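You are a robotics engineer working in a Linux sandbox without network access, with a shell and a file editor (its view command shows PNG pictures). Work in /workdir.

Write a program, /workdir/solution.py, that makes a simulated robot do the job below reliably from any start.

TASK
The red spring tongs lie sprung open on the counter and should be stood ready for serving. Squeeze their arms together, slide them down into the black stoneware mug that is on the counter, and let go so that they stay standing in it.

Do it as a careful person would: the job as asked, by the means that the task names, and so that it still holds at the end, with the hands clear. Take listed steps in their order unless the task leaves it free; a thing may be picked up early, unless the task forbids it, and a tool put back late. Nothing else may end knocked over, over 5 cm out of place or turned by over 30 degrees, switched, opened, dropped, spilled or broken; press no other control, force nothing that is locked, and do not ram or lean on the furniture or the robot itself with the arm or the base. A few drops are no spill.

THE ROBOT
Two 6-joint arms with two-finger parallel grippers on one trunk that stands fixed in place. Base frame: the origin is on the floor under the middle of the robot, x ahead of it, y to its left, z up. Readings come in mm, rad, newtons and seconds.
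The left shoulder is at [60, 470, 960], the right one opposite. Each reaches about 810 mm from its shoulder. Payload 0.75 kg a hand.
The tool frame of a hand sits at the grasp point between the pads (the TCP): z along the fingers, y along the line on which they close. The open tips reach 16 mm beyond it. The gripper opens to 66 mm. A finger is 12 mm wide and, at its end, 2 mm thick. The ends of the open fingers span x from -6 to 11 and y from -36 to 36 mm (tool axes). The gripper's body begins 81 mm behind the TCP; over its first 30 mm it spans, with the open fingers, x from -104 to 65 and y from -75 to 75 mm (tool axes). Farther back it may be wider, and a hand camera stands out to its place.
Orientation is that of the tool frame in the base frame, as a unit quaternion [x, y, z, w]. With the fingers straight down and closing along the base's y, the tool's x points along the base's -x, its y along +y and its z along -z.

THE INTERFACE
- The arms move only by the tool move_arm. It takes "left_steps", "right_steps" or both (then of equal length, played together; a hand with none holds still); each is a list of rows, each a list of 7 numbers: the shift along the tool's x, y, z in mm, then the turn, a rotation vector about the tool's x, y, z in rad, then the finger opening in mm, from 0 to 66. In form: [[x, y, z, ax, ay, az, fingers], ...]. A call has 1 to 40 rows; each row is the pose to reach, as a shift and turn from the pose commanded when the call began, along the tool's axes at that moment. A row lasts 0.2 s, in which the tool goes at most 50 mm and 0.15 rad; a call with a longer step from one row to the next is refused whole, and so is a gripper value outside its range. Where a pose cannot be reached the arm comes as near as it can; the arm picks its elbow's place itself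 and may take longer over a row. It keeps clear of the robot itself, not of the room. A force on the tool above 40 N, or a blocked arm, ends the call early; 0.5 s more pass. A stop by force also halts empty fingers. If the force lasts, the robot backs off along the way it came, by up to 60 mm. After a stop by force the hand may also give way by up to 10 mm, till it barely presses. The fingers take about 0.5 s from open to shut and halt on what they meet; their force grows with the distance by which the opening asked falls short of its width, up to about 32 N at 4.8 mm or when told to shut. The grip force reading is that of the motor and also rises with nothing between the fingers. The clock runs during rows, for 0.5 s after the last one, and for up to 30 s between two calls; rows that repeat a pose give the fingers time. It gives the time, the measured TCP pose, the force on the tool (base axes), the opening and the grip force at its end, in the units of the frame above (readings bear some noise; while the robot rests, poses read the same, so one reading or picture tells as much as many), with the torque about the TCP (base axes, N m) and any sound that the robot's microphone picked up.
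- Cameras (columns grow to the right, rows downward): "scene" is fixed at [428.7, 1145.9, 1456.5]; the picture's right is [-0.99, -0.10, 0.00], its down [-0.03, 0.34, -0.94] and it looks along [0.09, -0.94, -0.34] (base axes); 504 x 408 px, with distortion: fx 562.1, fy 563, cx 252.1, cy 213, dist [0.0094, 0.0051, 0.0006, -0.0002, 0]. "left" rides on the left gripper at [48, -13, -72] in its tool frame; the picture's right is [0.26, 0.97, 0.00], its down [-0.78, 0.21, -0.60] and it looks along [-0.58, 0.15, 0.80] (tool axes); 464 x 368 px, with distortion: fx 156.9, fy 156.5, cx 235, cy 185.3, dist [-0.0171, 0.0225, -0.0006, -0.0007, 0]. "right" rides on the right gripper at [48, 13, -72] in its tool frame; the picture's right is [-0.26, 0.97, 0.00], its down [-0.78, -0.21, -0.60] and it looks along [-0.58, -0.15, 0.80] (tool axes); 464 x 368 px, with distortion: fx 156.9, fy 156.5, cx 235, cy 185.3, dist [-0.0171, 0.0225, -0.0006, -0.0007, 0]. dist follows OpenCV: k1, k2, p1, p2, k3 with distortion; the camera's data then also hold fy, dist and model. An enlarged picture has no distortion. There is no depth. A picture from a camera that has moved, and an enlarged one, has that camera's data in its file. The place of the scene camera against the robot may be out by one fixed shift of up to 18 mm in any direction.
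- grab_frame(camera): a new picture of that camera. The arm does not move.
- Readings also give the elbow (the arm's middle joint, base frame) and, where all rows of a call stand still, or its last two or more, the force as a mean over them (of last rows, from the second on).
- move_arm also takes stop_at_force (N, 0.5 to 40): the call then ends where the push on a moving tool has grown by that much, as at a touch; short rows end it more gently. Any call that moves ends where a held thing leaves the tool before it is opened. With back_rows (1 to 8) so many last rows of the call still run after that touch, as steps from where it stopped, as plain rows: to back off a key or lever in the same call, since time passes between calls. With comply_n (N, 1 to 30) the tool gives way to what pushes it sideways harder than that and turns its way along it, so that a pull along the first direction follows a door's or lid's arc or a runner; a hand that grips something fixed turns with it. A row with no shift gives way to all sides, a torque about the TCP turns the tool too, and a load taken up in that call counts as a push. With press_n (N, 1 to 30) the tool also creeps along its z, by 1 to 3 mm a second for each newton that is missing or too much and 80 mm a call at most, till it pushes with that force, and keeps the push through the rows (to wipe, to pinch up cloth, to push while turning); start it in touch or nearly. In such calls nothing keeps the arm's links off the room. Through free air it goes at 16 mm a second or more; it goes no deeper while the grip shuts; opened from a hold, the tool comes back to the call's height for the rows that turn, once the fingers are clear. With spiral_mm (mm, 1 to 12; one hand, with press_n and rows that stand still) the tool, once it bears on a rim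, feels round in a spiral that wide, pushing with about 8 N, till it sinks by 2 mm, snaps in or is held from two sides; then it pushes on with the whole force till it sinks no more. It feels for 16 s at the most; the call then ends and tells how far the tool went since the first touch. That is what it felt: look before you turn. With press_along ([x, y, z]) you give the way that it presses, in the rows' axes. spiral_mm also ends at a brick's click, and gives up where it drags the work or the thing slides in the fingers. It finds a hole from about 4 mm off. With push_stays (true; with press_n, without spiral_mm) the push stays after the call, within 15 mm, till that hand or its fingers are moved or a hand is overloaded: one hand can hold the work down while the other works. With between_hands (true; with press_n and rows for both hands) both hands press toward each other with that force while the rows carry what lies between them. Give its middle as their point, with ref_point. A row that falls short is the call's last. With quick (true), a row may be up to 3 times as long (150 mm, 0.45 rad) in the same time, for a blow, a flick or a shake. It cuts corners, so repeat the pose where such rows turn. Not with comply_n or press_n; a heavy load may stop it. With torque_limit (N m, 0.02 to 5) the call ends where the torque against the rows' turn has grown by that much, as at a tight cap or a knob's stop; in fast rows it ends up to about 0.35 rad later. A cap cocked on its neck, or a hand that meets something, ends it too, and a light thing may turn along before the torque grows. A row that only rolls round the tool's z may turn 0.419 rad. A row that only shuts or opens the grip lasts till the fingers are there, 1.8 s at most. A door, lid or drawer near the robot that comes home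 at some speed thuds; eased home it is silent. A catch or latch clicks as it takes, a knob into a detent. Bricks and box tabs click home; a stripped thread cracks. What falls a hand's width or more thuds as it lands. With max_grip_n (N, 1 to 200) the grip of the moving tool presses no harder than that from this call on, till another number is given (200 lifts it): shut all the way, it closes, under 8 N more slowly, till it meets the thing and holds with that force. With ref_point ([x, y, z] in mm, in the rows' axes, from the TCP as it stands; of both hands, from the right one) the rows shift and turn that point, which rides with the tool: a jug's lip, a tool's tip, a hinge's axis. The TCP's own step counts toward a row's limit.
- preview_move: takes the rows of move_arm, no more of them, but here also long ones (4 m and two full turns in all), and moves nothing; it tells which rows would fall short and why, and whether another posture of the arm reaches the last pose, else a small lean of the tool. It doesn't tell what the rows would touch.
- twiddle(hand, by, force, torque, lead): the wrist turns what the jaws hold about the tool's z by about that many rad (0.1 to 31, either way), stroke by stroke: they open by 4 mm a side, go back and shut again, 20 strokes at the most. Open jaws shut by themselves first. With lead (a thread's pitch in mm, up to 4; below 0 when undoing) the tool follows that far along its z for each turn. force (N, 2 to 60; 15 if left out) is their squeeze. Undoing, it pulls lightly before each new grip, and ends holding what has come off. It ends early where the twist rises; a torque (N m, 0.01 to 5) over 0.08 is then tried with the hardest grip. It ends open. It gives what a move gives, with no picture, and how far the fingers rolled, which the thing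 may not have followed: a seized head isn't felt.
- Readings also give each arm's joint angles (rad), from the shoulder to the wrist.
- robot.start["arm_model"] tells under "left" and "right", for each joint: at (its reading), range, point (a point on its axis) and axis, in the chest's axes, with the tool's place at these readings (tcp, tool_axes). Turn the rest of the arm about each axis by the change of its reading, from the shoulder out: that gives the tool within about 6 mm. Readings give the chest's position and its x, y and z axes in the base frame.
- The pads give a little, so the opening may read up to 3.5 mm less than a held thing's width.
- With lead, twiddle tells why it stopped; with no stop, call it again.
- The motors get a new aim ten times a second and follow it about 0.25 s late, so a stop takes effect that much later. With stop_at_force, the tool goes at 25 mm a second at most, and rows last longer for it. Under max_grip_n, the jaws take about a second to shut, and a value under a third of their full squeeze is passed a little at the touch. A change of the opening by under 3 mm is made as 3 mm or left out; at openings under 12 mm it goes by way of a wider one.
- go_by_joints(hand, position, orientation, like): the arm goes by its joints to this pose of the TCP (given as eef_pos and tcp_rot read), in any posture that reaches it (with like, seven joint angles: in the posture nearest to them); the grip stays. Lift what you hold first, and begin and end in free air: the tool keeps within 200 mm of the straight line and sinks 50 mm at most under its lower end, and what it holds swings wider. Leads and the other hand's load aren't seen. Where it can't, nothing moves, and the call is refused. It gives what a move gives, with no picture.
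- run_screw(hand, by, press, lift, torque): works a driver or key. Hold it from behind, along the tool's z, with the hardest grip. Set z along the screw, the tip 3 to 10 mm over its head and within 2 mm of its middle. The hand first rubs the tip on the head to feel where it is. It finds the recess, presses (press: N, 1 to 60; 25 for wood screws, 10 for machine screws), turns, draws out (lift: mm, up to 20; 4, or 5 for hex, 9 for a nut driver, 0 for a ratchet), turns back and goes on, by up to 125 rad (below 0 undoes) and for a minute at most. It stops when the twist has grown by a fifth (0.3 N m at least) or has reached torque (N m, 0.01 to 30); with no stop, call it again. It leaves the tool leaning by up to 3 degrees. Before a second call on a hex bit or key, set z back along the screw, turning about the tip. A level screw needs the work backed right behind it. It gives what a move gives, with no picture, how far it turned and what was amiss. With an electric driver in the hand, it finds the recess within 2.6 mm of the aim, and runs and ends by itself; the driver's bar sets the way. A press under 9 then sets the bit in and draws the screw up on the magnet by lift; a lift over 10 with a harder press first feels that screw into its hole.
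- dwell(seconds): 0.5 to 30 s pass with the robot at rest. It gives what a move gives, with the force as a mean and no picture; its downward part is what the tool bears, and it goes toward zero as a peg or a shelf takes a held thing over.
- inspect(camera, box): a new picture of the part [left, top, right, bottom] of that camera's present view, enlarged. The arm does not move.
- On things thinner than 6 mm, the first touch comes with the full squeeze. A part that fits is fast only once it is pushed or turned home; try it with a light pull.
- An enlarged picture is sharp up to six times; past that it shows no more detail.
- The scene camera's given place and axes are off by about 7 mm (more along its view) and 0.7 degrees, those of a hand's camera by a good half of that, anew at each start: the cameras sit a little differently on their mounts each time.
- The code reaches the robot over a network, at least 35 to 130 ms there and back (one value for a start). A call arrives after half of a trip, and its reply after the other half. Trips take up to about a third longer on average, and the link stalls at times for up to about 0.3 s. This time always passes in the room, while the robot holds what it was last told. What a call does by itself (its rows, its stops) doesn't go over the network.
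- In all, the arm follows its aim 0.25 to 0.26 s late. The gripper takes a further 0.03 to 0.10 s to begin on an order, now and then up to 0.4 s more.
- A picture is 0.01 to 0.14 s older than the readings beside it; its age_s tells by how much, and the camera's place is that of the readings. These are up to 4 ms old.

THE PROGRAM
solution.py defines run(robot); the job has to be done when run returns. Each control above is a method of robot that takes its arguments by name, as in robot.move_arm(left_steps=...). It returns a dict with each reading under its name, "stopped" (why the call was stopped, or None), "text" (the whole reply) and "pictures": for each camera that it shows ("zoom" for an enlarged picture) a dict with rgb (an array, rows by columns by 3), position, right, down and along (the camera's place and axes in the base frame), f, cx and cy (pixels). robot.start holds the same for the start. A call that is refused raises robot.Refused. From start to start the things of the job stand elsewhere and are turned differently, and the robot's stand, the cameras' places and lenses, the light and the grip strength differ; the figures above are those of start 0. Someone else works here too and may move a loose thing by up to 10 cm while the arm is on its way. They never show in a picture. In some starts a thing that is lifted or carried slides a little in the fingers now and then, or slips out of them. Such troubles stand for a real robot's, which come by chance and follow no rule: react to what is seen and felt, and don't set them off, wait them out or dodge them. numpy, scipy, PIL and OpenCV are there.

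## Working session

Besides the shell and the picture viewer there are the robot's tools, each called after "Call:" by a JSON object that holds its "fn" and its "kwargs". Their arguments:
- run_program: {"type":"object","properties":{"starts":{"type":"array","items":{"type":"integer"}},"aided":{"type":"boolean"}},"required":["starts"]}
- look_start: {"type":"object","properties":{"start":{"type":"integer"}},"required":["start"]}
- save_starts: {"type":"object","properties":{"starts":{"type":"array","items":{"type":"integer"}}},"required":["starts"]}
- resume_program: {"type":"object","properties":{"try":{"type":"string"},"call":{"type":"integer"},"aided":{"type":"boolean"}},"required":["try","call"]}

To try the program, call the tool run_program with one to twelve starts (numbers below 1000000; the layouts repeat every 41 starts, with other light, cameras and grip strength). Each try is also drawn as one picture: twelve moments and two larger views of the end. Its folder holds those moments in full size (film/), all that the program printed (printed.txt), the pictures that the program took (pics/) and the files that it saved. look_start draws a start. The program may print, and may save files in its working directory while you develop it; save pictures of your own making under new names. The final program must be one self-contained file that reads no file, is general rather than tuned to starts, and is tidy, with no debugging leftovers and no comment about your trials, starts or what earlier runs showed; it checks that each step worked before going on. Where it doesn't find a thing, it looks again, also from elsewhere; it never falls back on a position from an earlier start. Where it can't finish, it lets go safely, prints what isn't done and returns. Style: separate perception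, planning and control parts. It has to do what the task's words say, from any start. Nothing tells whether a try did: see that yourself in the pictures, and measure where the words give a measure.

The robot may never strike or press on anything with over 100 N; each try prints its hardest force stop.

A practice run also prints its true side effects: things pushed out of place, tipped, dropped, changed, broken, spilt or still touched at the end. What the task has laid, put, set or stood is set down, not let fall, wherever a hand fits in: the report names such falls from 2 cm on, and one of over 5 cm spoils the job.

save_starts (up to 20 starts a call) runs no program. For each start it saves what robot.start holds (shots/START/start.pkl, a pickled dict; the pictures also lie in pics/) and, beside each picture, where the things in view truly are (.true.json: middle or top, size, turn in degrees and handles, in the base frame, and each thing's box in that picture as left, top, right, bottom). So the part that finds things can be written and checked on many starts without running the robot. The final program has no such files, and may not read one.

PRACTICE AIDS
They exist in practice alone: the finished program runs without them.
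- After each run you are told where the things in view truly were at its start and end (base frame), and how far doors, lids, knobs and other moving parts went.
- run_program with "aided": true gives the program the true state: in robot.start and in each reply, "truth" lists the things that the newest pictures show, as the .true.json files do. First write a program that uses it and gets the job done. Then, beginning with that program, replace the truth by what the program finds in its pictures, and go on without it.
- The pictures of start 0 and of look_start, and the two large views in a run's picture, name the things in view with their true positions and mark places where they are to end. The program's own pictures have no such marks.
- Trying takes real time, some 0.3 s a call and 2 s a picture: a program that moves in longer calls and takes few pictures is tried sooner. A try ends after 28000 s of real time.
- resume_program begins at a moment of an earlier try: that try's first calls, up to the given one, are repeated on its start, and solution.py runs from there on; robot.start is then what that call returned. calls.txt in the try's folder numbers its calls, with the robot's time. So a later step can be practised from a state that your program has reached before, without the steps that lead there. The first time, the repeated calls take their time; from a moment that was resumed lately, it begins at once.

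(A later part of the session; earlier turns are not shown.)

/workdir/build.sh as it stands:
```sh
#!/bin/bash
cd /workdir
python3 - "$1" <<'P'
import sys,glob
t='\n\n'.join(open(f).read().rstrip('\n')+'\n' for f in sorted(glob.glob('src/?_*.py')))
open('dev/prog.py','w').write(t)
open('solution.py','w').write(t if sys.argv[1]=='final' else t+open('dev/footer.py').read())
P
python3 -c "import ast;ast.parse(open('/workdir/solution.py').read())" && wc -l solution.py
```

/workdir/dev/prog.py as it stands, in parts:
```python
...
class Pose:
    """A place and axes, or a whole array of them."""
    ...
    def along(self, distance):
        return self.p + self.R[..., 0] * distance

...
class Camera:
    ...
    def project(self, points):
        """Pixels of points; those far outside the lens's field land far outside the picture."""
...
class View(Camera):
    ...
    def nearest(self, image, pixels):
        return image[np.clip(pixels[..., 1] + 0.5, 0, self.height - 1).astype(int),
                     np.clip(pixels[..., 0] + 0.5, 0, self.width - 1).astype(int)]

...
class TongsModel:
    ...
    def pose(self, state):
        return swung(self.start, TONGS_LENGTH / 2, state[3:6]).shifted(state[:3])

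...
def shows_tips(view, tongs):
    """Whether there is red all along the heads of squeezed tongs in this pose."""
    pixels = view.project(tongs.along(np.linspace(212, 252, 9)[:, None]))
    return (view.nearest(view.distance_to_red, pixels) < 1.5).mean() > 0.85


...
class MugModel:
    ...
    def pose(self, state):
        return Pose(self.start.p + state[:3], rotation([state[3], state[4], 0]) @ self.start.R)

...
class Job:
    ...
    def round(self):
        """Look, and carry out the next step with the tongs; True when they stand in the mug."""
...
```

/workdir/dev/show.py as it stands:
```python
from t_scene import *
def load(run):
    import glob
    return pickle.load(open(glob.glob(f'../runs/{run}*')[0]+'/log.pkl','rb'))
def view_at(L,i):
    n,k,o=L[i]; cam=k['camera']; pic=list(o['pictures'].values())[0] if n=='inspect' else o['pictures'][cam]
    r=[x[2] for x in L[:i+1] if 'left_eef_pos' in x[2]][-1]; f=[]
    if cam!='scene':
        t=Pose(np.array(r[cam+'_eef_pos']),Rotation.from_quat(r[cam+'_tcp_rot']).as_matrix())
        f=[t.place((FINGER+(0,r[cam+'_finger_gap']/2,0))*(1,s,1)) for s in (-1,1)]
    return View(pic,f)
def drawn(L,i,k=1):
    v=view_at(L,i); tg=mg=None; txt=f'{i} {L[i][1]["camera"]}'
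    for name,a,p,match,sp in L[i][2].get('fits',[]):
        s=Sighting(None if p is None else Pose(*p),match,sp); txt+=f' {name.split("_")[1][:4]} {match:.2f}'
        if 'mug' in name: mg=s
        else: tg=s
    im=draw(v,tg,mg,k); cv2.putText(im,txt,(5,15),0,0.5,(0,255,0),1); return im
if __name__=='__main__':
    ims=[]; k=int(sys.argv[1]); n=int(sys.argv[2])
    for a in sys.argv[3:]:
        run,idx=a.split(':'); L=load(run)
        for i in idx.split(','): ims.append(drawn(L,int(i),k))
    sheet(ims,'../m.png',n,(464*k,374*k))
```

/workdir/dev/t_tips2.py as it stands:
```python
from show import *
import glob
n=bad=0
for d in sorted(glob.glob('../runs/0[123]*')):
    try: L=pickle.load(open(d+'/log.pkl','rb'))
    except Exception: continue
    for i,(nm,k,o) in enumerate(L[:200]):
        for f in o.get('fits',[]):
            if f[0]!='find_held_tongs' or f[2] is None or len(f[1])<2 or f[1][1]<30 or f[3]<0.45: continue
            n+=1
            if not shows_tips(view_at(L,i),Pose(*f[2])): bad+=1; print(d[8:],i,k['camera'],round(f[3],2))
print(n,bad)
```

View /workdir/m.png

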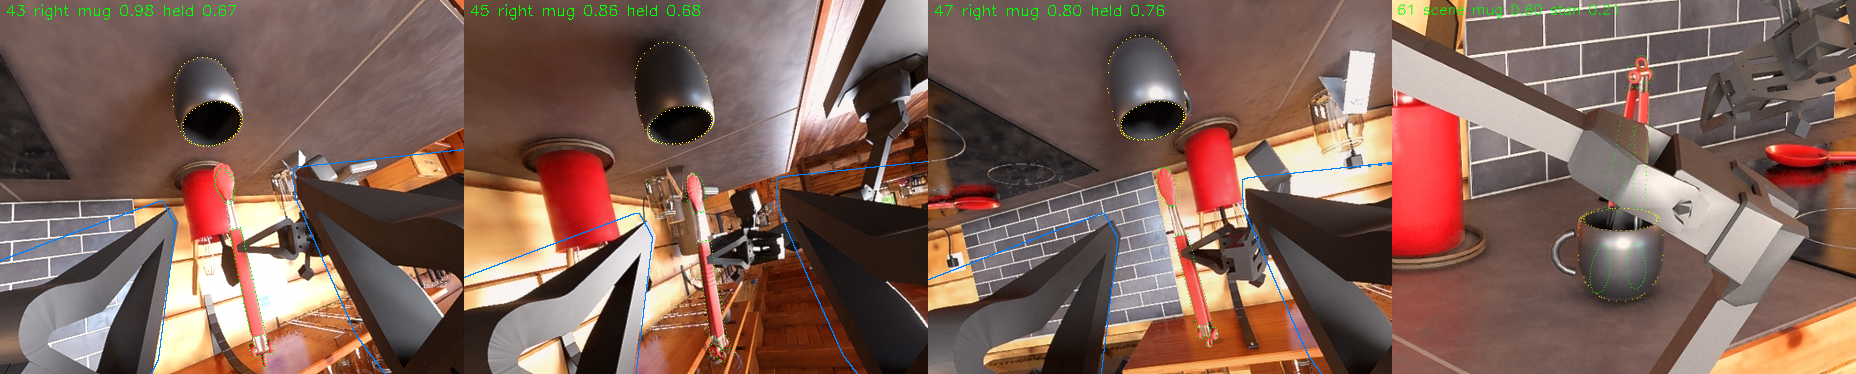

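```bash
cd /workdir/dev; cat > t_tips3.py <<'P'
from show import *
import glob
rows=[]
for d in sorted(glob.glob('../runs/0[123]*')):
    try: L=pickle.load(open(d+'/log.pkl','rb'))
    except Exception: continue
    for i,(nm,k,o) in enumerate(L[:200]):
        for f in o.get('fits',[]):
            if f[0]!='find_held_tongs' or f[2] is None or len(f[1])<2 or f[1][1]<30 or f[3]<0.3: continue
            v=view_at(L,i); T=Pose(*f[2])
            px=v.project(T.along(np.linspace(212,252,9)[:,None]))
            r=v.nearest(cv2.dilate(v.redness,np.ones((3,3),np.uint8)),px)
            rows.append((round(float(np.sort(r)[1]),2),d[8:],i,k['camera'],round(f[3],2),r.round(2).tolist()))
rows.sort()
for r in rows[:14]: print(*r[:5],np.array(r[5]))
P
python3 t_tips3.py
```

```text
0.07 030_start126 136 left 0.4 [0.1        0.07       0.06       0.13       0.28999999 0.38999999
 0.60000002 0.60000002 0.60000002]
0.16 031_start167 35 left 0.51 [0.15000001 0.16       0.34999999 0.60000002 0.60000002 0.60000002
 0.60000002 0.60000002 0.60000002]
0.22 012_start19 35 right 0.5 [0.08       0.22       0.5        0.60000002 0.60000002 0.60000002
 0.60000002 0.60000002 0.60000002]
0.29 033_start183 45 right 0.68 [0.28       0.36000001 0.34       0.31999999 0.28999999 0.31
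 0.34       0.37       0.47999999]
0.36 031_start135 70 left 0.73 [0.38       0.37       0.36000001 0.36000001 0.37       0.38
 0.38999999 0.40000001 0.44      ]
0.39 012_start4 72 right 0.63 [0.16       0.38999999 0.60000002 0.60000002 0.60000002 0.60000002
 0.60000002 0.60000002 0.60000002]
0.41 031_start135 72 left 0.74 [0.41       0.41999999 0.41       0.41       0.41       0.41999999
 0.43000001 0.44       0.47999999]
0.42 011_start10 55 left 0.76 [0.41999999 0.41999999 0.41       0.41999999 0.41999999 0.43000001
 0.43000001 0.44999999 0.49000001]
0.43 030_start132 65 left 0.78 [0.44999999 0.44999999 0.43000001 0.43000001 0.44       0.44999999
 0.44999999 0.49000001 0.50999999]
0.44 033_start176 66 left 0.74 [0.44999999 0.46000001 0.44       0.44       0.44999999 0.44999999
 0.46000001 0.49000001 0.5       ]
0.44 033_start183 43 right 0.67 [0.44       0.44       0.46000001 0.44999999 0.46000001 0.46000001
 0.44999999 0.44999999 0.46000001]
0.45 024_start46 37 left 0.64 [0.46000001 0.46000001 0.44999999 0.44999999 0.44999999 0.46000001
 0.47       0.5        0.50999999]
0.48 011_start10 53 left 0.79 [0.50999999 0.5        0.49000001 0.47999999 0.47999999 0.49000001
 0.49000001 0.51999998 0.54000002]
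0.48 028_start57 79 left 0.63 [0.47999999 0.46000001 0.51999998 0.55000001 0.56       0.56999999
 0.56999999 0.57999998 0.55000001]
```

```bash
cd /workdir; python3 - <<'P'
import sys
sys.path.insert(0,'/workdir/dev'); from ed import *
sub(B,'''    """Whether there is red all along the heads of squeezed tongs in this pose."""''','''    """Whether the heads of squeezed tongs in this pose are red all along, or pink with glare."""''')
sub(B,'''(view.nearest(view.distance_to_red, pixels) < 1.5).mean() > 0.85''','''(view.nearest(view.redness, pixels) > 0.18).mean() > 0.85''')
P
./build.sh dev; cd dev; sed -i 's/cv2.dilate(v.redness,np.ones((3,3),np.uint8))/v.redness.astype(float)/' t_tips3.py; python3 t_tips3.py | head -8; python3 t_tips2.py
```

```text
1882 solution.py
0.05 030_start126 136 left 0.4 [0.05 0.05 0.05 0.11 0.17 0.23 0.4  0.6  0.6 ]
0.1 012_start19 35 right 0.5 [0.05 0.1  0.31 0.6  0.6  0.6  0.6  0.6  0.6 ]
0.13 031_start167 35 left 0.51 [0.13 0.12 0.19 0.6  0.6  0.6  0.6  0.6  0.6 ]
0.16 012_start4 72 right 0.63 [0.07 0.16 0.56 0.6  0.6  0.6  0.6  0.6  0.6 ]
0.27 033_start183 45 right 0.68 [0.23 0.3  0.27 0.27 0.27 0.3  0.32 0.34 0.42]
0.32 030_start124 32 right 0.62 [0.06 0.32 0.53 0.55 0.54 0.54 0.53 0.55 0.57]
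0.35 031_start135 70 left 0.73 [0.37 0.37 0.35 0.35 0.36 0.37 0.38 0.39 0.43]
0.37 028_start57 79 left 0.63 [0.37 0.34 0.45 0.51 0.54 0.54 0.55 0.55 0.53]
012_start19 35 right 0.5
012_start4 72 right 0.63
031_start167 35 left 0.51
297 3
```

Call:
{"fn": "run_program", "kwargs": {"starts": [205,206,209,210,212,213,216,220,221,223,227,228], "aided": false}}

```text
start 205: the program ran to its end; ended at 135 s after 69 calls; force stops 0; side effects: none; picture: runs/034_start205/film.png
truly, at the start (base frame, mm): tongs middle [602.0, 196.0, 935.0], turned -63.0 degrees; fat mug top [729.0, -130.0, 924.0], turned -85.0 degrees
truly, at the end (base frame, mm): tongs middle [701.0, -171.0, 1053.0], turned 43.0 degrees; fat mug top [729.0, -131.0, 924.0], turned -85.0 degrees; left front burner knob middle [480.0, -725.0, 935.0], turned to 0.0 degrees (shut 0.0, open 240.0)
truly, parts that move: left front burner knob turns from 0 (shut) to 240 (open) degrees: 0 at the start, 0 to 0 on the way, 0 at the end; top cutlery drawer slides from 0 (shut) to 420 (open) mm: 0 at the start, 0 to 0 on the way, 0 at the end; coffee drawer slides from 0 (shut) to 420 (open) mm: 0 at the start, 0 to 0 on the way, 0 at the end
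The left hand is to lay them down for the other hand.
The right hand is to stand the tongs in the mug.
Done: the tongs stand in the mug.

start 206: the program ran to its end; ended at 77 s after 43 calls; force stops 0; side effects: none; picture: runs/034_start206/film.png
truly, at the start (base frame, mm): tongs middle [534.0, 268.0, 935.0], turned -54.0 degrees; fat mug top [410.0, 0.0, 924.0], turned -154.0 degrees; left front burner knob middle [430.0, -725.0, 935.0], turned to 0.0 degrees (shut 0.0, open 240.0); stoneware mug middle [395.0, -7.0, 966.0], turned -154.0 degrees; left back burner knob middle [540.0, -725.0, 935.0], turned to 0.0 degrees (shut 0.0, open 240.0); right front burner knob middle [430.0, -835.0, 935.0], turned to 0.0 degrees (shut 0.0, open 240.0)
truly, at the end (base frame, mm): tongs middle [398.0, -1.0, 1059.0], turned -12.0 degrees; fat mug top [410.0, 0.0, 924.0], turned -154.0 degrees; left front burner knob middle [430.0, -725.0, 935.0], turned to 0.0 degrees (shut 0.0, open 240.0); left back burner knob middle [540.0, -725.0, 935.0], turned to 0.0 degrees (shut 0.0, open 240.0)
truly, parts that move: left front burner knob turns from 0 (shut) to 240 (open) degrees: 0 at the start, 0 to 0 on the way, 0 at the end; left back burner knob turns from 0 (shut) to 240 (open) degrees: 0 at the start, 0 to 0 on the way, 0 at the end; right front burner knob turns from 0 (shut) to 240 (open) degrees: 0 at the start, 0 to 0 on the way, 0 at the end; top cutlery drawer slides from 0 (shut) to 420 (open) mm: 0 at the start, 0 to 0 on the way, 0 at the end; coffee drawer slides from 0 (shut) to 420 (open) mm: 0 at the start, 0 to 0 on the way, 0 at the end
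The left hand is to stand the tongs in the mug.
Done: the tongs stand in the mug.

start 209: the program ran to its end; ended at 77 s after 44 calls; force stops 0; side effects: none; picture: runs/034_start209/film.png
truly, at the start (base frame, mm): tongs middle [607.0, 283.0, 935.0], turned -26.0 degrees; fat mug top [508.0, 5.0, 924.0], turned -98.0 degrees; left front burner knob middle [430.0, -675.0, 935.0], turned to 0.0 degrees (shut 0.0, open 240.0); left back burner knob middle [540.0, -675.0, 935.0], turned to 0.0 degrees (shut 0.0, open 240.0); right front burner knob middle [430.0, -785.0, 935.0], turned to 0.0 degrees (shut 0.0, open 240.0)
truly, at the end (base frame, mm): tongs middle [499.0, -1.0, 1059.0], turned 34.0 degrees; fat mug top [508.0, 5.0, 924.0], turned -98.0 degrees; left front burner knob middle [430.0, -675.0, 935.0], turned to 0.0 degrees (shut 0.0, open 240.0); left back burner knob middle [540.0, -675.0, 935.0], turned to 0.0 degrees (shut 0.0, open 240.0); right front burner knob middle [430.0, -785.0, 935.0], turned to 0.0 degrees (shut 0.0, open 240.0)
truly, parts that move: left front burner knob turns from 0 (shut) to 240 (open) degrees: 0 at the start, 0 to 0 on the way, 0 at the end; left back burner knob turns from 0 (shut) to 240 (open) degrees: 0 at the start, 0 to 0 on the way, 0 at the end; right front burner knob turns from 0 (shut) to 240 (open) degrees: 0 at the start, 0 to 0 on the way, 0 at the end; top cutlery drawer slides from 0 (shut) to 420 (open) mm: 0 at the start, 0 to 0 on the way, 0 at the end
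The left hand is to stand the tongs in the mug.
Done: the tongs stand in the mug.

start 210: the program ran to its end; ended at 149 s after 72 calls; force stops 0; side effects: none; picture: runs/034_start210/film.png
truly, at the start (base frame, mm): tongs middle [550.0, 160.0, 935.0], turned 27.0 degrees; fat mug top [636.0, -109.0, 924.0], turned -118.0 degrees; stoneware mug middle [628.0, -124.0, 966.0], turned -118.0 degrees
truly, at the end (base frame, mm): tongs middle [630.0, -106.0, 1064.0], turned -36.0 degrees; fat mug top [636.0, -109.0, 924.0], turned -118.0 degrees; left front burner knob middle [480.0, -725.0, 935.0], turned to 0.0 degrees (shut 0.0, open 240.0)
truly, parts that move: left front burner knob turns from 0 (shut) to 240 (open) degrees: 0 at the start, 0 to 0 on the way, 0 at the end; top cutlery drawer slides from 0 (shut) to 420 (open) mm: 0 at the start, 0 to 0 on the way, 0 at the end
The left hand is to lay them down for the other hand.
The right hand is to stand the tongs in the mug.
Done: the tongs stand in the mug.

start 212: the program ran to its end; ended at 140 s after 72 calls; force stops 0; side effects: none; picture: runs/034_start212/film.png
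truly, at the start (base frame, mm): tongs middle [472.0, 177.0, 935.0], turned 177.0 degrees; stoneware mug middle [502.0, -136.0, 966.0], turned 98.0 degrees
truly, at the end (base frame, mm): tongs middle [497.0, -161.0, 1060.0], turned 36.0 degrees; fat mug top [504.0, -152.0, 924.0], turned 98.0 degrees; left front burner knob middle [430.0, -725.0, 935.0], turned to 0.0 degrees (shut 0.0, open 240.0); left back burner knob middle [540.0, -725.0, 935.0], turned to 0.0 degrees (shut 0.0, open 240.0); stoneware mug middle [502.0, -135.0, 966.0], turned 98.0 degrees
truly, parts that move: left front burner knob turns from 0 (shut) to 240 (open) degrees: 0 at the start, 0 to 0 on the way, 0 at the end; top cutlery drawer slides from 0 (shut) to 420 (open) mm: 0 at the start, 0 to 0 on the way, 0 at the end; left back burner knob turns from 0 (shut) to 240 (open) degrees: 0 at the start, 0 to 0 on the way, 0 at the end
The left hand is to lay them down for the other hand.
Starting over: the tongs moved away from under the hand.
The left hand is to lay them down for the other hand.
The right hand is to stand the tongs in the mug.
Done: the tongs stand in the mug.

start 213: the program ran to its end; ended at 83 s after 43 calls; force stops 0; side effects: none; picture: runs/034_start213/film.png
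truly, at the start (base frame, mm): tongs middle [358.0, 119.0, 935.0], turned 82.0 degrees; stoneware mug middle [578.0, -233.0, 966.0], turned -78.0 degrees; tent card middle [694.0, 115.0, 968.0], turned -118.0 degrees
truly, at the end (base frame, mm): tongs middle [576.0, -217.0, 1061.0], turned -15.0 degrees; left front burner knob middle [430.0, -925.0, 935.0], turned to 0.0 degrees (shut 0.0, open 240.0); pod drawer middle [744.0, 493.0, 1194.0], slid to 0.0 (shut 0.0, open 85.0)
truly, parts that move: pod drawer slides from 0 (shut) to 85 (open) mm: 0 at the start, 0 to 0 on the way, 0 at the end; top cutlery drawer slides from 0 (shut) to 420 (open) mm: 0 at the start, 0 to 0 on the way, 0 at the end; coffee drawer slides from 0 (shut) to 420 (open) mm: 0 at the start, 0 to 0 on the way, 0 at the end; left front burner knob turns from 0 (shut) to 240 (open) degrees: 0 at the start, 0 to 0 on the way, 0 at the end
The right hand is to stand the tongs in the mug.
Done: the tongs stand in the mug.

start 216: the program ran to its end; ended at 155 s after 67 calls; force stops 0; side effects: none; picture: runs/034_start216/film.png
truly, at the start (base frame, mm): tongs middle [583.0, 185.0, 935.0], turned -163.0 degrees; stoneware mug middle [516.0, -191.0, 966.0], turned -171.0 degrees; coffee drawer middle [536.0, 602.0, 747.0], slid to 0.0 (shut 0.0, open 420.0); pod drawer middle [744.0, 693.0, 1194.0], slid to 0.0 (shut 0.0, open 85.0)
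truly, at the end (base frame, mm): tongs middle [534.0, -182.0, 1064.0], turned -98.0 degrees; left front burner knob middle [430.0, -725.0, 935.0], turned to 0.0 degrees (shut 0.0, open 240.0); right front burner knob middle [430.0, -835.0, 935.0], turned to 0.0 degrees (shut 0.0, open 240.0); left back burner knob middle [540.0, -725.0, 935.0], turned to 0.0 degrees (shut 0.0, open 240.0); right back burner knob middle [540.0, -835.0, 935.0], turned to 0.0 degrees (shut 0.0, open 240.0)
truly, parts that move: coffee drawer slides from 0 (shut) to 420 (open) mm: 0 at the start, 0 to 0 on the way, 0 at the end; pod drawer slides from 0 (shut) to 85 (open) mm: 0 at the start, 0 to 0 on the way, 0 at the end; left front burner knob turns from 0 (shut) to 240 (open) degrees: 0 at the start, 0 to 0 on the way, 0 at the end; top cutlery drawer slides from 0 (shut) to 420 (open) mm: 0 at the start, 0 to 0 on the way, 0 at the end; right front burner knob turns from 0 (shut) to 240 (open) degrees: 0 at the start, 0 to 0 on the way, 0 at the end; left back burner knob turns from 0 (shut) to 240 (open) degrees: 0 at the start, 0 to 0 on the way, 0 at the end; right back burner knob turns from 0 (shut) to 240 (open) degrees: 0 at the start, 0 to 0 on the way, 0 at the end
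The left hand is to lay them down for the other hand.
The right hand is to stand the tongs in the mug.
Done: the tongs stand in the mug.

start 220: the program ran to its end; ended at 161 s after 80 calls; force stops 0; side effects: none; picture: runs/034_start220/film.png
truly, at the start (base frame, mm): tongs middle [485.0, 85.0, 935.0], turned -120.0 degrees; fat mug top [598.0, -184.0, 924.0], turned -119.0 degrees; stoneware mug middle [590.0, -199.0, 966.0], turned -119.0 degrees; coffee drawer middle [536.0, 502.0, 747.0], slid to 0.0 (shut 0.0, open 420.0)
truly, at the end (base frame, mm): tongs middle [569.0, -225.0, 1057.0], turned 42.0 degrees; fat mug top [597.0, -184.0, 924.0], turned -117.0 degrees; large cup button middle [724.0, 653.0, 1203.0], slid to -0.0 (shut 0.0, open 4.0); pod drawer middle [744.0, 593.0, 1194.0], slid to 0.0 (shut 0.0, open 85.0)
truly, parts that move: coffee drawer slides from 0 (shut) to 420 (open) mm: 0 at the start, 0 to 0 on the way, 0 at the end; pod drawer slides from 0 (shut) to 85 (open) mm: 0 at the start, 0 to 0 on the way, 0 at the end; large cup button slides from 0 (shut) to 4 (open) mm: -0 at the start, -0 to -0 on the way, -0 at the end; top cutlery drawer slides from 0 (shut) to 420 (open) mm: 0 at the start, 0 to 0 on the way, 0 at the end
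The left hand is to lay them down for the other hand.
The right hand is to stand the tongs in the mug.
Done: the tongs stand in the mug.

start 221: the program ran to its end; ended at 154 s after 80 calls; force stops 0; side effects: none; picture: runs/034_start221/film.png
truly, at the start (base frame, mm): tongs middle [605.0, 211.0, 935.0], turned -103.0 degrees; stoneware mug middle [516.0, -178.0, 966.0], turned -8.0 degrees; coffee drawer middle [536.0, 602.0, 747.0], slid to 0.0 (shut 0.0, open 420.0)
truly, at the end (base frame, mm): tongs middle [498.0, -182.0, 1060.0], turned 87.0 degrees; fat mug top [499.0, -175.0, 924.0], turned -8.0 degrees; left front burner knob middle [430.0, -725.0, 935.0], turned to 0.0 degrees (shut 0.0, open 240.0); stoneware mug middle [516.0, -178.0, 966.0], turned -8.0 degrees; left back burner knob middle [540.0, -725.0, 935.0], turned to 0.0 degrees (shut 0.0, open 240.0)
truly, parts that move: coffee drawer slides from 0 (shut) to 420 (open) mm: 0 at the start, 0 to 0 on the way, 0 at the end; left front burner knob turns from 0 (shut) to 240 (open) degrees: 0 at the start, 0 to 0 on the way, 0 at the end; left back burner knob turns from 0 (shut) to 240 (open) degrees: 0 at the start, 0 to 0 on the way, 0 at the end; top cutlery drawer slides from 0 (shut) to 420 (open) mm: 0 at the start, 0 to 0 on the way, 0 at the end
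The left hand is to lay them down for the other hand.
The right hand is to stand the tongs in the mug.
Done: the tongs stand in the mug.

start 223: the program ran to its end; ended at 132 s after 64 calls; force stops 0; side effects: none; picture: runs/034_start223/film.png
truly, at the start (base frame, mm): tongs middle [420.0, 128.0, 935.0], turned 71.0 degrees; stoneware mug middle [526.0, -206.0, 966.0], turned -127.0 degrees; tent card middle [654.0, 215.0, 968.0], turned -118.0 degrees
truly, at the end (base frame, mm): tongs middle [516.0, -206.0, 1064.0], turned 13.0 degrees; fat mug top [536.0, -192.0, 924.0], turned -126.0 degrees; stoneware mug middle [526.0, -206.0, 966.0], turned -126.0 degrees
truly, parts that move: top cutlery drawer slides from 0 (shut) to 420 (open) mm: 0 at the start, 0 to 0 on the way, 0 at the end; coffee drawer slides from 0 (shut) to 420 (open) mm: 0 at the start, 0 to 0 on the way, 0 at the end
The left hand is to lay them down for the other hand.
The right hand is to stand the tongs in the mug.
Done: the tongs stand in the mug.

start 227: the program ran to its end; ended at 91 s after 51 calls; force stops 0; side effects: none; picture: runs/034_start227/film.png
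truly, at the start (base frame, mm): tongs middle [603.0, 184.0, 935.0], turned 9.0 degrees; stoneware mug middle [542.0, -41.0, 966.0], turned 123.0 degrees
truly, at the end (base frame, mm): tongs middle [523.0, -17.0, 1055.0], turned -62.0 degrees; fat mug top [551.0, -55.0, 924.0], turned 123.0 degrees; left front burner knob middle [480.0, -725.0, 935.0], turned to 0.0 degrees (shut 0.0, open 240.0)
truly, parts that move: top cutlery drawer slides from 0 (shut) to 420 (open) mm: 0 at the start, 0 to 0 on the way, 0 at the end; coffee drawer slides from 0 (shut) to 420 (open) mm: 0 at the start, 0 to 0 on the way, 0 at the end; left front burner knob turns from 0 (shut) to 240 (open) degrees: 0 at the start, 0 to 0 on the way, 0 at the end
The left hand is to stand the tongs in the mug.
Starting over: the tongs moved away from under the hand.
The left hand is to stand the tongs in the mug.
Done: the tongs stand in the mug.

start 228: the program ran to its end; ended at 154 s after 66 calls; force stops 0; side effects: none; picture: runs/034_start228/film.png
truly, at the start (base frame, mm): tongs middle [495.0, 88.0, 935.0], turned 180.0 degrees; stoneware mug middle [490.0, -159.0, 966.0], turned -152.0 degrees; pod drawer middle [744.0, 693.0, 1194.0], slid to 0.0 (shut 0.0, open 85.0); coffee drawer middle [536.0, 602.0, 747.0], slid to 0.0 (shut 0.0, open 420.0)
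truly, at the end (base frame, mm): tongs middle [503.0, -163.0, 1059.0], turned 79.0 degrees; left front burner knob middle [430.0, -725.0, 935.0], turned to 0.0 degrees (shut 0.0, open 240.0); right front burner knob middle [430.0, -835.0, 935.0], turned to 0.0 degrees (shut 0.0, open 240.0); left back burner knob middle [540.0, -725.0, 935.0], turned to 0.0 degrees (shut 0.0, open 240.0); right back burner knob middle [540.0, -835.0, 935.0], turned to 0.0 degrees (shut 0.0, open 240.0)
truly, parts that move: pod drawer slides from 0 (shut) to 85 (open) mm: 0 at the start, 0 to 0 on the way, 0 at the end; coffee drawer slides from 0 (shut) to 420 (open) mm: 0 at the start, 0 to 0 on the way, 0 at the end; left front burner knob turns from 0 (shut) to 240 (open) degrees: 0 at the start, 0 to 0 on the way, 0 at the end; right front burner knob turns from 0 (shut) to 240 (open) degrees: 0 at the start, 0 to 0 on the way, 0 at the end; top cutlery drawer slides from 0 (shut) to 420 (open) mm: 0 at the start, 0 to 0 on the way, 0 at the end; left back burner knob turns from 0 (shut) to 240 (open) degrees: 0 at the start, 0 to 0 on the way, 0 at the end; right back burner knob turns from 0 (shut) to 240 (open) degrees: 0 at the start, 0 to 0 on the way, 0 at the end
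The left hand is to lay them down for the other hand.
The right hand is to stand the tongs in the mug.
Done: the tongs stand in the mug.
```

```bash
cd /workdir; for s in 220 221; do echo == $s; grep -v "follow\|track_\|grip\|plan" runs/034_start$s/events.txt | cut -c1-170 | tail -42; done; grep -h "Traceback\|STOP" runs/034*/events.txt
```

```text
== 220
[3] find_mug left grab 0.00  0.0s
[4] find_mug right grab 0.91 [ 596. -160.  921.] lean [ 0. -1.] 0.1s
[7] find_mug left grab 0.44 [ 819. -124.  900.] lean [2. 0.] 0.2s
[8] find_mug scene grab 0.51 [ 700. -247.  894.] lean [ 0. -2.] 0.3s
[9] find_mug scene insp 0.55 [ 655. -253.  905.] lean [-1. -1.] 0.1s
[12] find_mug right grab 0.90 [ 592. -175.  931.] lean [0. 0.] 0.3s
[15] locate_edge 328.0
[16] find_lying_tongs scene grab 0.83 [498. 110. 938.] dir [-0.52 -0.86  0.02] sp 0.112 0.6s
[19] find_lying_tongs left grab 0.93 [498. 136. 938.] dir [-0.49 -0.87 -0.07] sp 0.107 0.2s
[19] approach neighbours 0 gap inf
[27] touch_down [483. 103. 944.] F[-2.  0. 14.] t42.8
[34] touch_down [399.  30. 936.] F[ 5. -5.  7.] t66.3
[39] find_mug scene grab 0.53 [ 616. -432.  929.] lean [-3.  1.] 0.3s
[40] find_mug scene insp 0.47 [ 615. -427.  930.] lean [-1. -1.] 0.1s
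[41] find_mug left grab 0.00  0.0s
[42] find_mug right grab 0.38 [ 538. -456.  896.] lean [-1.  0.] 0.1s
[44] find_mug right grab 0.89 [ 595. -178.  927.] lean [-0. -1.] 0.3s
[45] find_lying_tongs scene grab 0.85 [402.  -0. 941.] dir [-0.  1. -0.] sp 0.107 0.5s
[47] find_lying_tongs right grab 0.90 [397.  10. 932.] dir [-0.05  1.    0.02] sp 0.112 0.1s
[47] approach neighbours 0 gap inf
[55] touch_down [398.  36. 938.] F[-4. -4.  6.] t99.6
[61] find_mug left insp 0.74 [ 597. -160.  909.] lean [ 0. -4.] 0.2s
[61] find_held_tongs left insp 0.79 [ 597. -179. 1219.] dir [-0.06  0.14 -0.99] sp -0.013 0.3s
[61] corrected tips [ -0.  -1. 140.] -> [ -3.   7. 140.] spin [-0.  0. -1.] misfit 0.2 from [[-11.0, 15.0, 145.0]] 
[63] find_mug left insp 0.78 [ 616. -153.  930.] lean [-1. -2.] 0.2s
[63] find_held_tongs left insp 0.81 [ 605. -158. 1243.] dir [-0.07  0.09 -0.99] sp -0.014 0.3s
[63] corrected tips [  0.  -1. 139.] -> [ -6.  10. 143.] spin [ 0.  0. -2.] misfit 0.7 from [[-11.0, 15.0, 145.0], [-19.0, 15.0, 148.0]] 
[65] find_mug left insp 0.72 [ 597. -160.  910.] lean [ 0. -4.] 0.1s
[67] stays True 0.72/0.73
[67] find_held_tongs left insp 0.77 [ 598. -181. 1213.] dir [-0.06  0.12 -0.99] sp -0.013 0.3s
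[67] corrected tips [ -1.  -1. 138.] -> [ -2.   0. 135.] spin [-0.  0. -0.] misfit 0.9 from [[-9.0, 8.0, 138.0]] 
[69] stays True 0.69/0.73
[69] find_held_tongs left insp 0.79 [ 605. -182. 1181.] dir [-0.08  0.13 -0.99] sp -0.013 0.2s
[69] corrected tips [  0.   2. 103.] -> [  0.   1. 103.] spin [-0. -0. -0.] misfit 0.4 from [[-5.0, 6.0, 107.0]] 
[71] stays True 0.70/0.73
[71] find_held_tongs left insp 0.80 [ 602. -181. 1148.] dir [-0.07  0.14 -0.99] sp -0.013 0.3s
[71] corrected tips [ 0. -0. 69.] -> [-0.  0. 69.] spin [ 0.  0. -0.] misfit 0.3 from [[-6.0, 7.0, 74.0]] 
[74] stays True 0.76/0.78
[74] lower True tips [ 1. -3.  0.]
[78] find_mug scene insp 0.39 [ 586. -111.  941.] lean [2. 0.] 0.1s
[79] find_mug left insp 0.64 [ 597. -160.  909.] lean [-0. -4.] 0.2s
[79] find_standing_tongs left insp 0.58 [ 560. -229. 1067.] dir [ 0.27  0.44 -0.86] sp 0.094 0.3s
== 221
[4] find_mug right grab 0.75 [ 492. -183.  939.] lean [-1.  1.] 0.1s
[7] find_mug left grab 0.72 [ 653. -162.  931.] lean [ 0. -0.] 0.2s
[8] find_mug left insp 0.42 [ 631. -136.  947.] lean [ 0. -0.] 0.1s
[9] find_mug scene grab 0.72 [ 515. -166.  928.] lean [ 1. -0.] 0.6s
[10] find_mug scene insp 0.80 [ 511. -117.  945.] lean [-0.  0.] 0.1s
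[13] find_mug right grab 0.97 [ 494. -186.  930.] lean [-0.  1.] 0.3s
[16] locate_edge 338.0
[17] find_lying_tongs scene grab 0.87 [609. 259. 947.] dir [-0.21 -0.98 -0.  ] sp 0.110 0.3s
[20] find_lying_tongs left grab 0.85 [598. 242. 933.] dir [-0.23 -0.97 -0.01] sp 0.111 0.3s
[20] approach neighbours 26 gap 84
[28] touch_down [588. 218. 942.] F[11. -7. 12.] t40.7
[35] touch_down [419.  53. 942.] F[-1.  1.  8.] t62.2
[40] find_mug scene grab 0.71 [ 515. -188.  920.] lean [ 1. -0.] 0.4s
[41] find_mug scene insp 0.76 [ 511. -120.  944.] lean [0. 1.] 0.1s
[42] find_mug left grab 0.42 [413. 191. 919.] lean [0. 1.] 0.1s
[43] find_mug right grab 0.48 [ 464. -452.  882.] lean [1. 1.] 0.3s
[44] find_mug right insp 0.40 [ 461. -454.  892.] lean [-0. -0.] 0.1s
[46] find_mug right grab 0.95 [ 496. -186.  924.] lean [ 1. -0.] 0.3s
[47] find_lying_tongs scene grab 0.82 [428.   7. 931.] dir [ 0.32  0.95 -0.02] sp 0.112 0.5s
[49] find_lying_tongs right grab 0.89 [414.  25. 931.] dir [ 0.34  0.94 -0.  ] sp 0.113 0.1s
[49] approach neighbours 0 gap inf
[57] touch_down [413.  33. 938.] F[ 5.  7. 19.] t94.4
[62] find_mug left insp 0.74 [ 498. -176.  928.] lean [-0.  1.] 0.2s
[62] find_held_tongs left insp 0.64 [ 492. -223. 1217.] dir [-0.03  0.18 -0.98] sp -0.012 0.3s
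[62] corrected tips [ -4.   1. 138.] -> [ -8. -30. 120.] spin [-0. -2. -2.] misfit 4.3 from [[-11.0, -18.0, 125.0]] 
[64] find_mug left insp 0.65 [ 494. -175.  920.] lean [ 1. -0.] 0.2s
[64] find_held_tongs left insp 0.66 [ 482. -190. 1215.] dir [-0.01  0.   -1.  ] sp -0.014 0.3s
[64] corrected tips [ -4.   1. 138.] -> [-10. -19. 125.] spin [ 0. -2. -1.] misfit 8.7 from [[-11.0, -18.0, 125.0], [-15.0, -14.0, 129.0]] 
[66] find_mug left insp 0.75 [ 498. -178.  927.] lean [-0.  1.] 0.1s
[68] stays True 0.76/0.75
[68] find_held_tongs left insp 0.63 [ 494. -163. 1233.] dir [ 0.03 -0.03 -1.  ] sp -0.014 0.2s
[68] corrected tips [ -0.   2. 136.] -> [  1.   3. 138.] spin [-0.  1. -0.] misfit 1.2 from [[0.0, 8.0, 139.0]] 
[70] stays True 0.79/0.75
[70] find_held_tongs left insp 0.57 [ 492. -159. 1204.] dir [ 0.03 -0.05 -1.  ] sp -0.013 0.2s
[70] corrected tips [  1.  -1. 106.] -> [  1.   1. 107.] spin [ 0.  0. -0.] misfit 2.4 from [[-1.0, 10.0, 110.0]] 
[72] stays True 0.77/0.75
[72] find_held_tongs left insp 0.62 [ 495. -170. 1163.] dir [ 0.04 -0.07 -1.  ] sp -0.011 0.2s
[72] corrected tips [ 0.  0. 68.] -> [ 2. -2. 71.] spin [-0.  1.  0.] misfit 0.9 from [[3.0, -5.0, 70.0]] 
[74] stays True 0.81/0.75
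[74] lower True tips [ 1. -0.  3.]
[79] find_mug scene insp 0.67 [ 513. -133.  940.] lean [-0.  1.] 0.2s
[79] find_standing_tongs scene insp 0.54 [ 507.  -56. 1081.] dir [ 0.05 -0.59 -0.8 ] sp 0.099 0.3s
```

```bash
cd /workdir; ./build.sh final; python3 -m pyflakes solution.py 2>&1 | head; awk 'length>100' solution.py | wc -l; grep -n "open(\|pickle\|truth\|import \|print(" solution.py; grep -n -i "start\b\|trial\|debug\|todo" solution.py | head -40; python3 - <<'P'
import ast,re,collections
src=open('/workdir/solution.py').read(); t=ast.parse(src)
names=[n.name for n in ast.walk(t) if isinstance(n,(ast.FunctionDef,ast.ClassDef))]
for n in t.body:
    if isinstance(n,ast.Assign): names+=[x.id for a in n.targets for x in ast.walk(a) if isinstance(x,ast.Name)]
print('unused',[n for n in names if len(re.findall(r'\b'+n+r'\b',src))<2 and not n.startswith('__')])
P
sed -n '/def stand(self/,/def draw_out/p' solution.py; md5sum solution.py
```

```text
1813 solution.py
python3.13: No module named pyflakes
0
8:import copy
9:import math
10:from dataclasses import dataclass, replace
11:from enum import Enum
12:from functools import cached_property
13:from itertools import islice, product
15:import cv2
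16:import numpy as np
17:from scipy.optimize import least_squares
18:from scipy.spatial.transform import Rotation
1407:                print(f"Starting over: {setback}.")
1421:        print(f"The {plan.hand} hand is to {plan.step.value}.")
1806:        print("Done: the tongs stand in the mug.")
1808:        print(f"Not done: the tongs were not stood in the mug, because {reason}.")
1813:            print(f"The hands are not yet clear: {setback}.")
383:        self.start, self.spread = pose, spread
386:        return swung(self.start, TONGS_LENGTH / 2, state[3:6]).shifted(state[:3])
590:        self.start = pose
593:        return Pose(self.start.p + state[:3], rotation([state[3], state[4], 0]) @ self.start.R)
1184:    def way(self, hand, start, goal, held, mug, others):
1185:        """Joint waypoints from start to goal, bent by a random search to keep clear of things."""
1188:        straight = start + (goal - start) * t
1236:        self.robot, self.reading = robot, robot.start
1237:        self.arms = {hand: Arm(self, hand, robot.start["arm_model"][hand]) for hand in HANDS}
1238:        self.cameras = {name: Camera(picture) for name, picture in robot.start["pictures"].items()}
1311:        start = self.tool
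1312:        spin = rotation_vector(start.R.T @ goal.R)
1313:        count = int(max(np.linalg.norm(goal.p - start.p) / 10, np.linalg.norm(spin) / 0.05)) + 1
1315:        path = self.kinematics.inverse(Pose(start.p + share * (goal.p - start.p),
1316:                                            start.R @ rotation(share * spin)))
unused ['run']
    def stand(self, arm):
        """Lower the squeezed tongs onto the mug's floor, let go and take the hand away."""
        descents = 0
        for _ in range(5):
            bearing, held = self.hold_over_mug(arm), arm.held
            camera = self.size_up(arm, bearing, descents)
            if camera is None:
                self.locate_mug()
            elif held.R[:, 0] @ arm.held.R[:, 0] > math.cos(14 * DEG):
                if self.lower(arm, camera, bearing):
                    self.let_go(arm)
                    self.park(arm)
                    return
                self.draw_out(arm)
                descents += 1
        raise Setback("the tips could not be brought into the mug")

    def hold_over_mug(self, arm):
        """Bring the tongs upright over the mug; gives the hand's bearing."""
        cost, bearing, lean = self.planner.insertion(arm.hand, arm.held, self.mug)
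        if not np.isfinite(cost):
            raise Setback("this hand does not reach the mug")
        self.park(self.other(arm))
        entry = upright(self.mug, bearing, lean, ENTRY_HEIGHT)
        self.travel(arm, arm.kinematics.inverse(entry @ arm.held.inverse()))
        self.at_mug = True
        return bearing

    def over_mug(self, arm):
        """The held tongs in the mug's frame, as the readings have them."""
        return (arm.tool @ arm.held).shifted(-self.mug)

    def adopt(self, arm, tongs):
        """Set the mug's place and the hold so that the readings agree with what was seen."""
        pinch = self.grasp.station
        self.mug = np.r_[((arm.tool @ arm.held).along(pinch) - tongs.along(pinch))[:2], COUNTER_Z]
        arm.held = arm.tool.inverse() @ tongs.shifted(self.mug)

    def watch(self, camera):
        return self.rig.look(camera, self.mug + np.outer([20, ENTRY_HEIGHT + 220], UP), 95)

    def glimpse(self, arm, camera, tongs=None):
        """See the held tongs against the mug, near `tongs` in its frame if that much is known."""
        view = self.watch(camera)
        mug = find_mug(view, self.mug, 130)
        if mug.match < MUG_SEEN:
            return None
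        if tongs is None:
            seen, enough = find_held_tongs(view, arm.tool @ arm.held, 60, 48 * DEG), HELD_SEEN
        else:
            seen, enough = find_held_tongs(view, mug.pose @ tongs, 36, 12 * DEG), HELD_HINT
        if seen.match < enough or not shows_tips(view, seen.pose):
            return None
        return Glimpse.of(view, mug.pose, seen)

    def sides(self, watcher, bearing):
        """Cameras on the room over the mug: the watcher's from side after side, then the scene."""
        targets, sights = self.mug + np.outer([150, 260, 370], UP), []
        bearings = bearing + np.array([-90, 90]) * DEG
        while len(sights) < 3 and self.aim(watcher, targets, 320, 32 * DEG, bearings, sights):
            sights.append(unit(targets[0] - watcher.tool.place([HAND_CAMERA])[0]))
            yield watcher.hand
        yield "scene"

    def size_up(self, arm, bearing, descents):
        """See the held tongs against the mug from at least two sides if that can be done.
        Gives the camera that is left watching them, from a new side after each of the failed
        `descents`, or None if they were not seen."""
        watcher, tongs, glimpses, posts = self.other(arm), None, [], []
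        for camera in self.sides(watcher, bearing):
            glimpse = self.glimpse(arm, camera, tongs)
            if glimpse is None:
                continue
            fitted, misfit = corrected(self.over_mug(arm), self.grasp.station, UNSEEN,
                                       [*glimpses, glimpse])
            if misfit > 2 * MISFIT:
                continue
            tongs = fitted
            glimpses.append(glimpse)
            if glimpse.match >= HELD_SEEN:
                posts.append((max(glimpse.clutter, CLUTTER), camera, watcher.joints))
            if len(glimpses) > 1 and min(post[0] for post in posts) <= CLUTTER:
                break
        if not posts:
            return None
        self.adopt(arm, tongs)
        _, camera, joints = sorted(posts, key=lambda post: post[0])[descents % len(posts)]
        self.travel(watcher, joints)
        return camera

    def undisturbed(self, arm, mug, *views):
        """Whether the mug has kept its place between two views, as far as the arm lets it show."""
        centres, radii = arm.kinematics.balls(arm.joints)
        hidden = mug.place(centres - self.mug), radii + 20
        return mug_stays(mug, *(view.without(*hidden) for view in views))

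    def lower(self, arm, camera, bearing):
        """Go down step by step while the tips stay over the mug's middle and the mug stays put."""
        cost, bearing, lean = self.planner.insertion(arm.hand, arm.held, self.mug,
                                                     bearing + np.arange(-12, 13, 6) * DEG)
        first = self.watch(camera)
        sighted = find_mug(first, self.mug, 100)
        if not np.isfinite(cost) or sighted.match < MUG_SEEN:
            return False
        heights, mug = list(DESCENT), sighted.pose
        for _ in range(8):
            wanted = upright(np.zeros(3), bearing, lean, heights[0])
            arm.line(wanted.shifted(self.mug) @ arm.held.inverse(), pace=12)
            view = self.watch(camera)
            if not self.undisturbed(arm, mug, first, view):
                return False
            if heights[0] < MUG_HEIGHT:
                view.block_mug(mug)
            seen = find_held_tongs(view, mug @ self.over_mug(arm), 18, 6 * DEG)
            if seen.match < HELD_SEEN:
                return False
            tongs, misfit = corrected(self.over_mug(arm), self.grasp.station, FOLLOWED,
                                      [Glimpse.of(view, mug, seen)])
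            if misfit > MISFIT:
                return False
            self.adopt(arm, tongs)
            miss = tongs.along(TONGS_LENGTH) - wanted.along(TONGS_LENGTH)
            if np.linalg.norm(miss[:2]) < 10 and miss[2] < 14:
                heights.pop(0)
            if not heights:
                bottom = upright(self.mug, bearing, lean, MUG_FLOOR - 4)
                return (self.sink(arm, bottom @ arm.held.inverse())
                        and self.undisturbed(arm, mug, first, self.watch(camera)))
        return False

    def sink(self, arm, tool):
        """Go the rest of the way down, the tips out of sight; False if the hand is held up."""
        for _ in range(2):
            arm.line(tool, pace=12)
            if arm.tool.p[2] < tool.p[2] + 5:
                break
        return arm.tool.p[2] < tool.p[2] + 15

    def draw_out(self, arm):
3d3235c9a4edabed405a15538c64e779  solution.py
```

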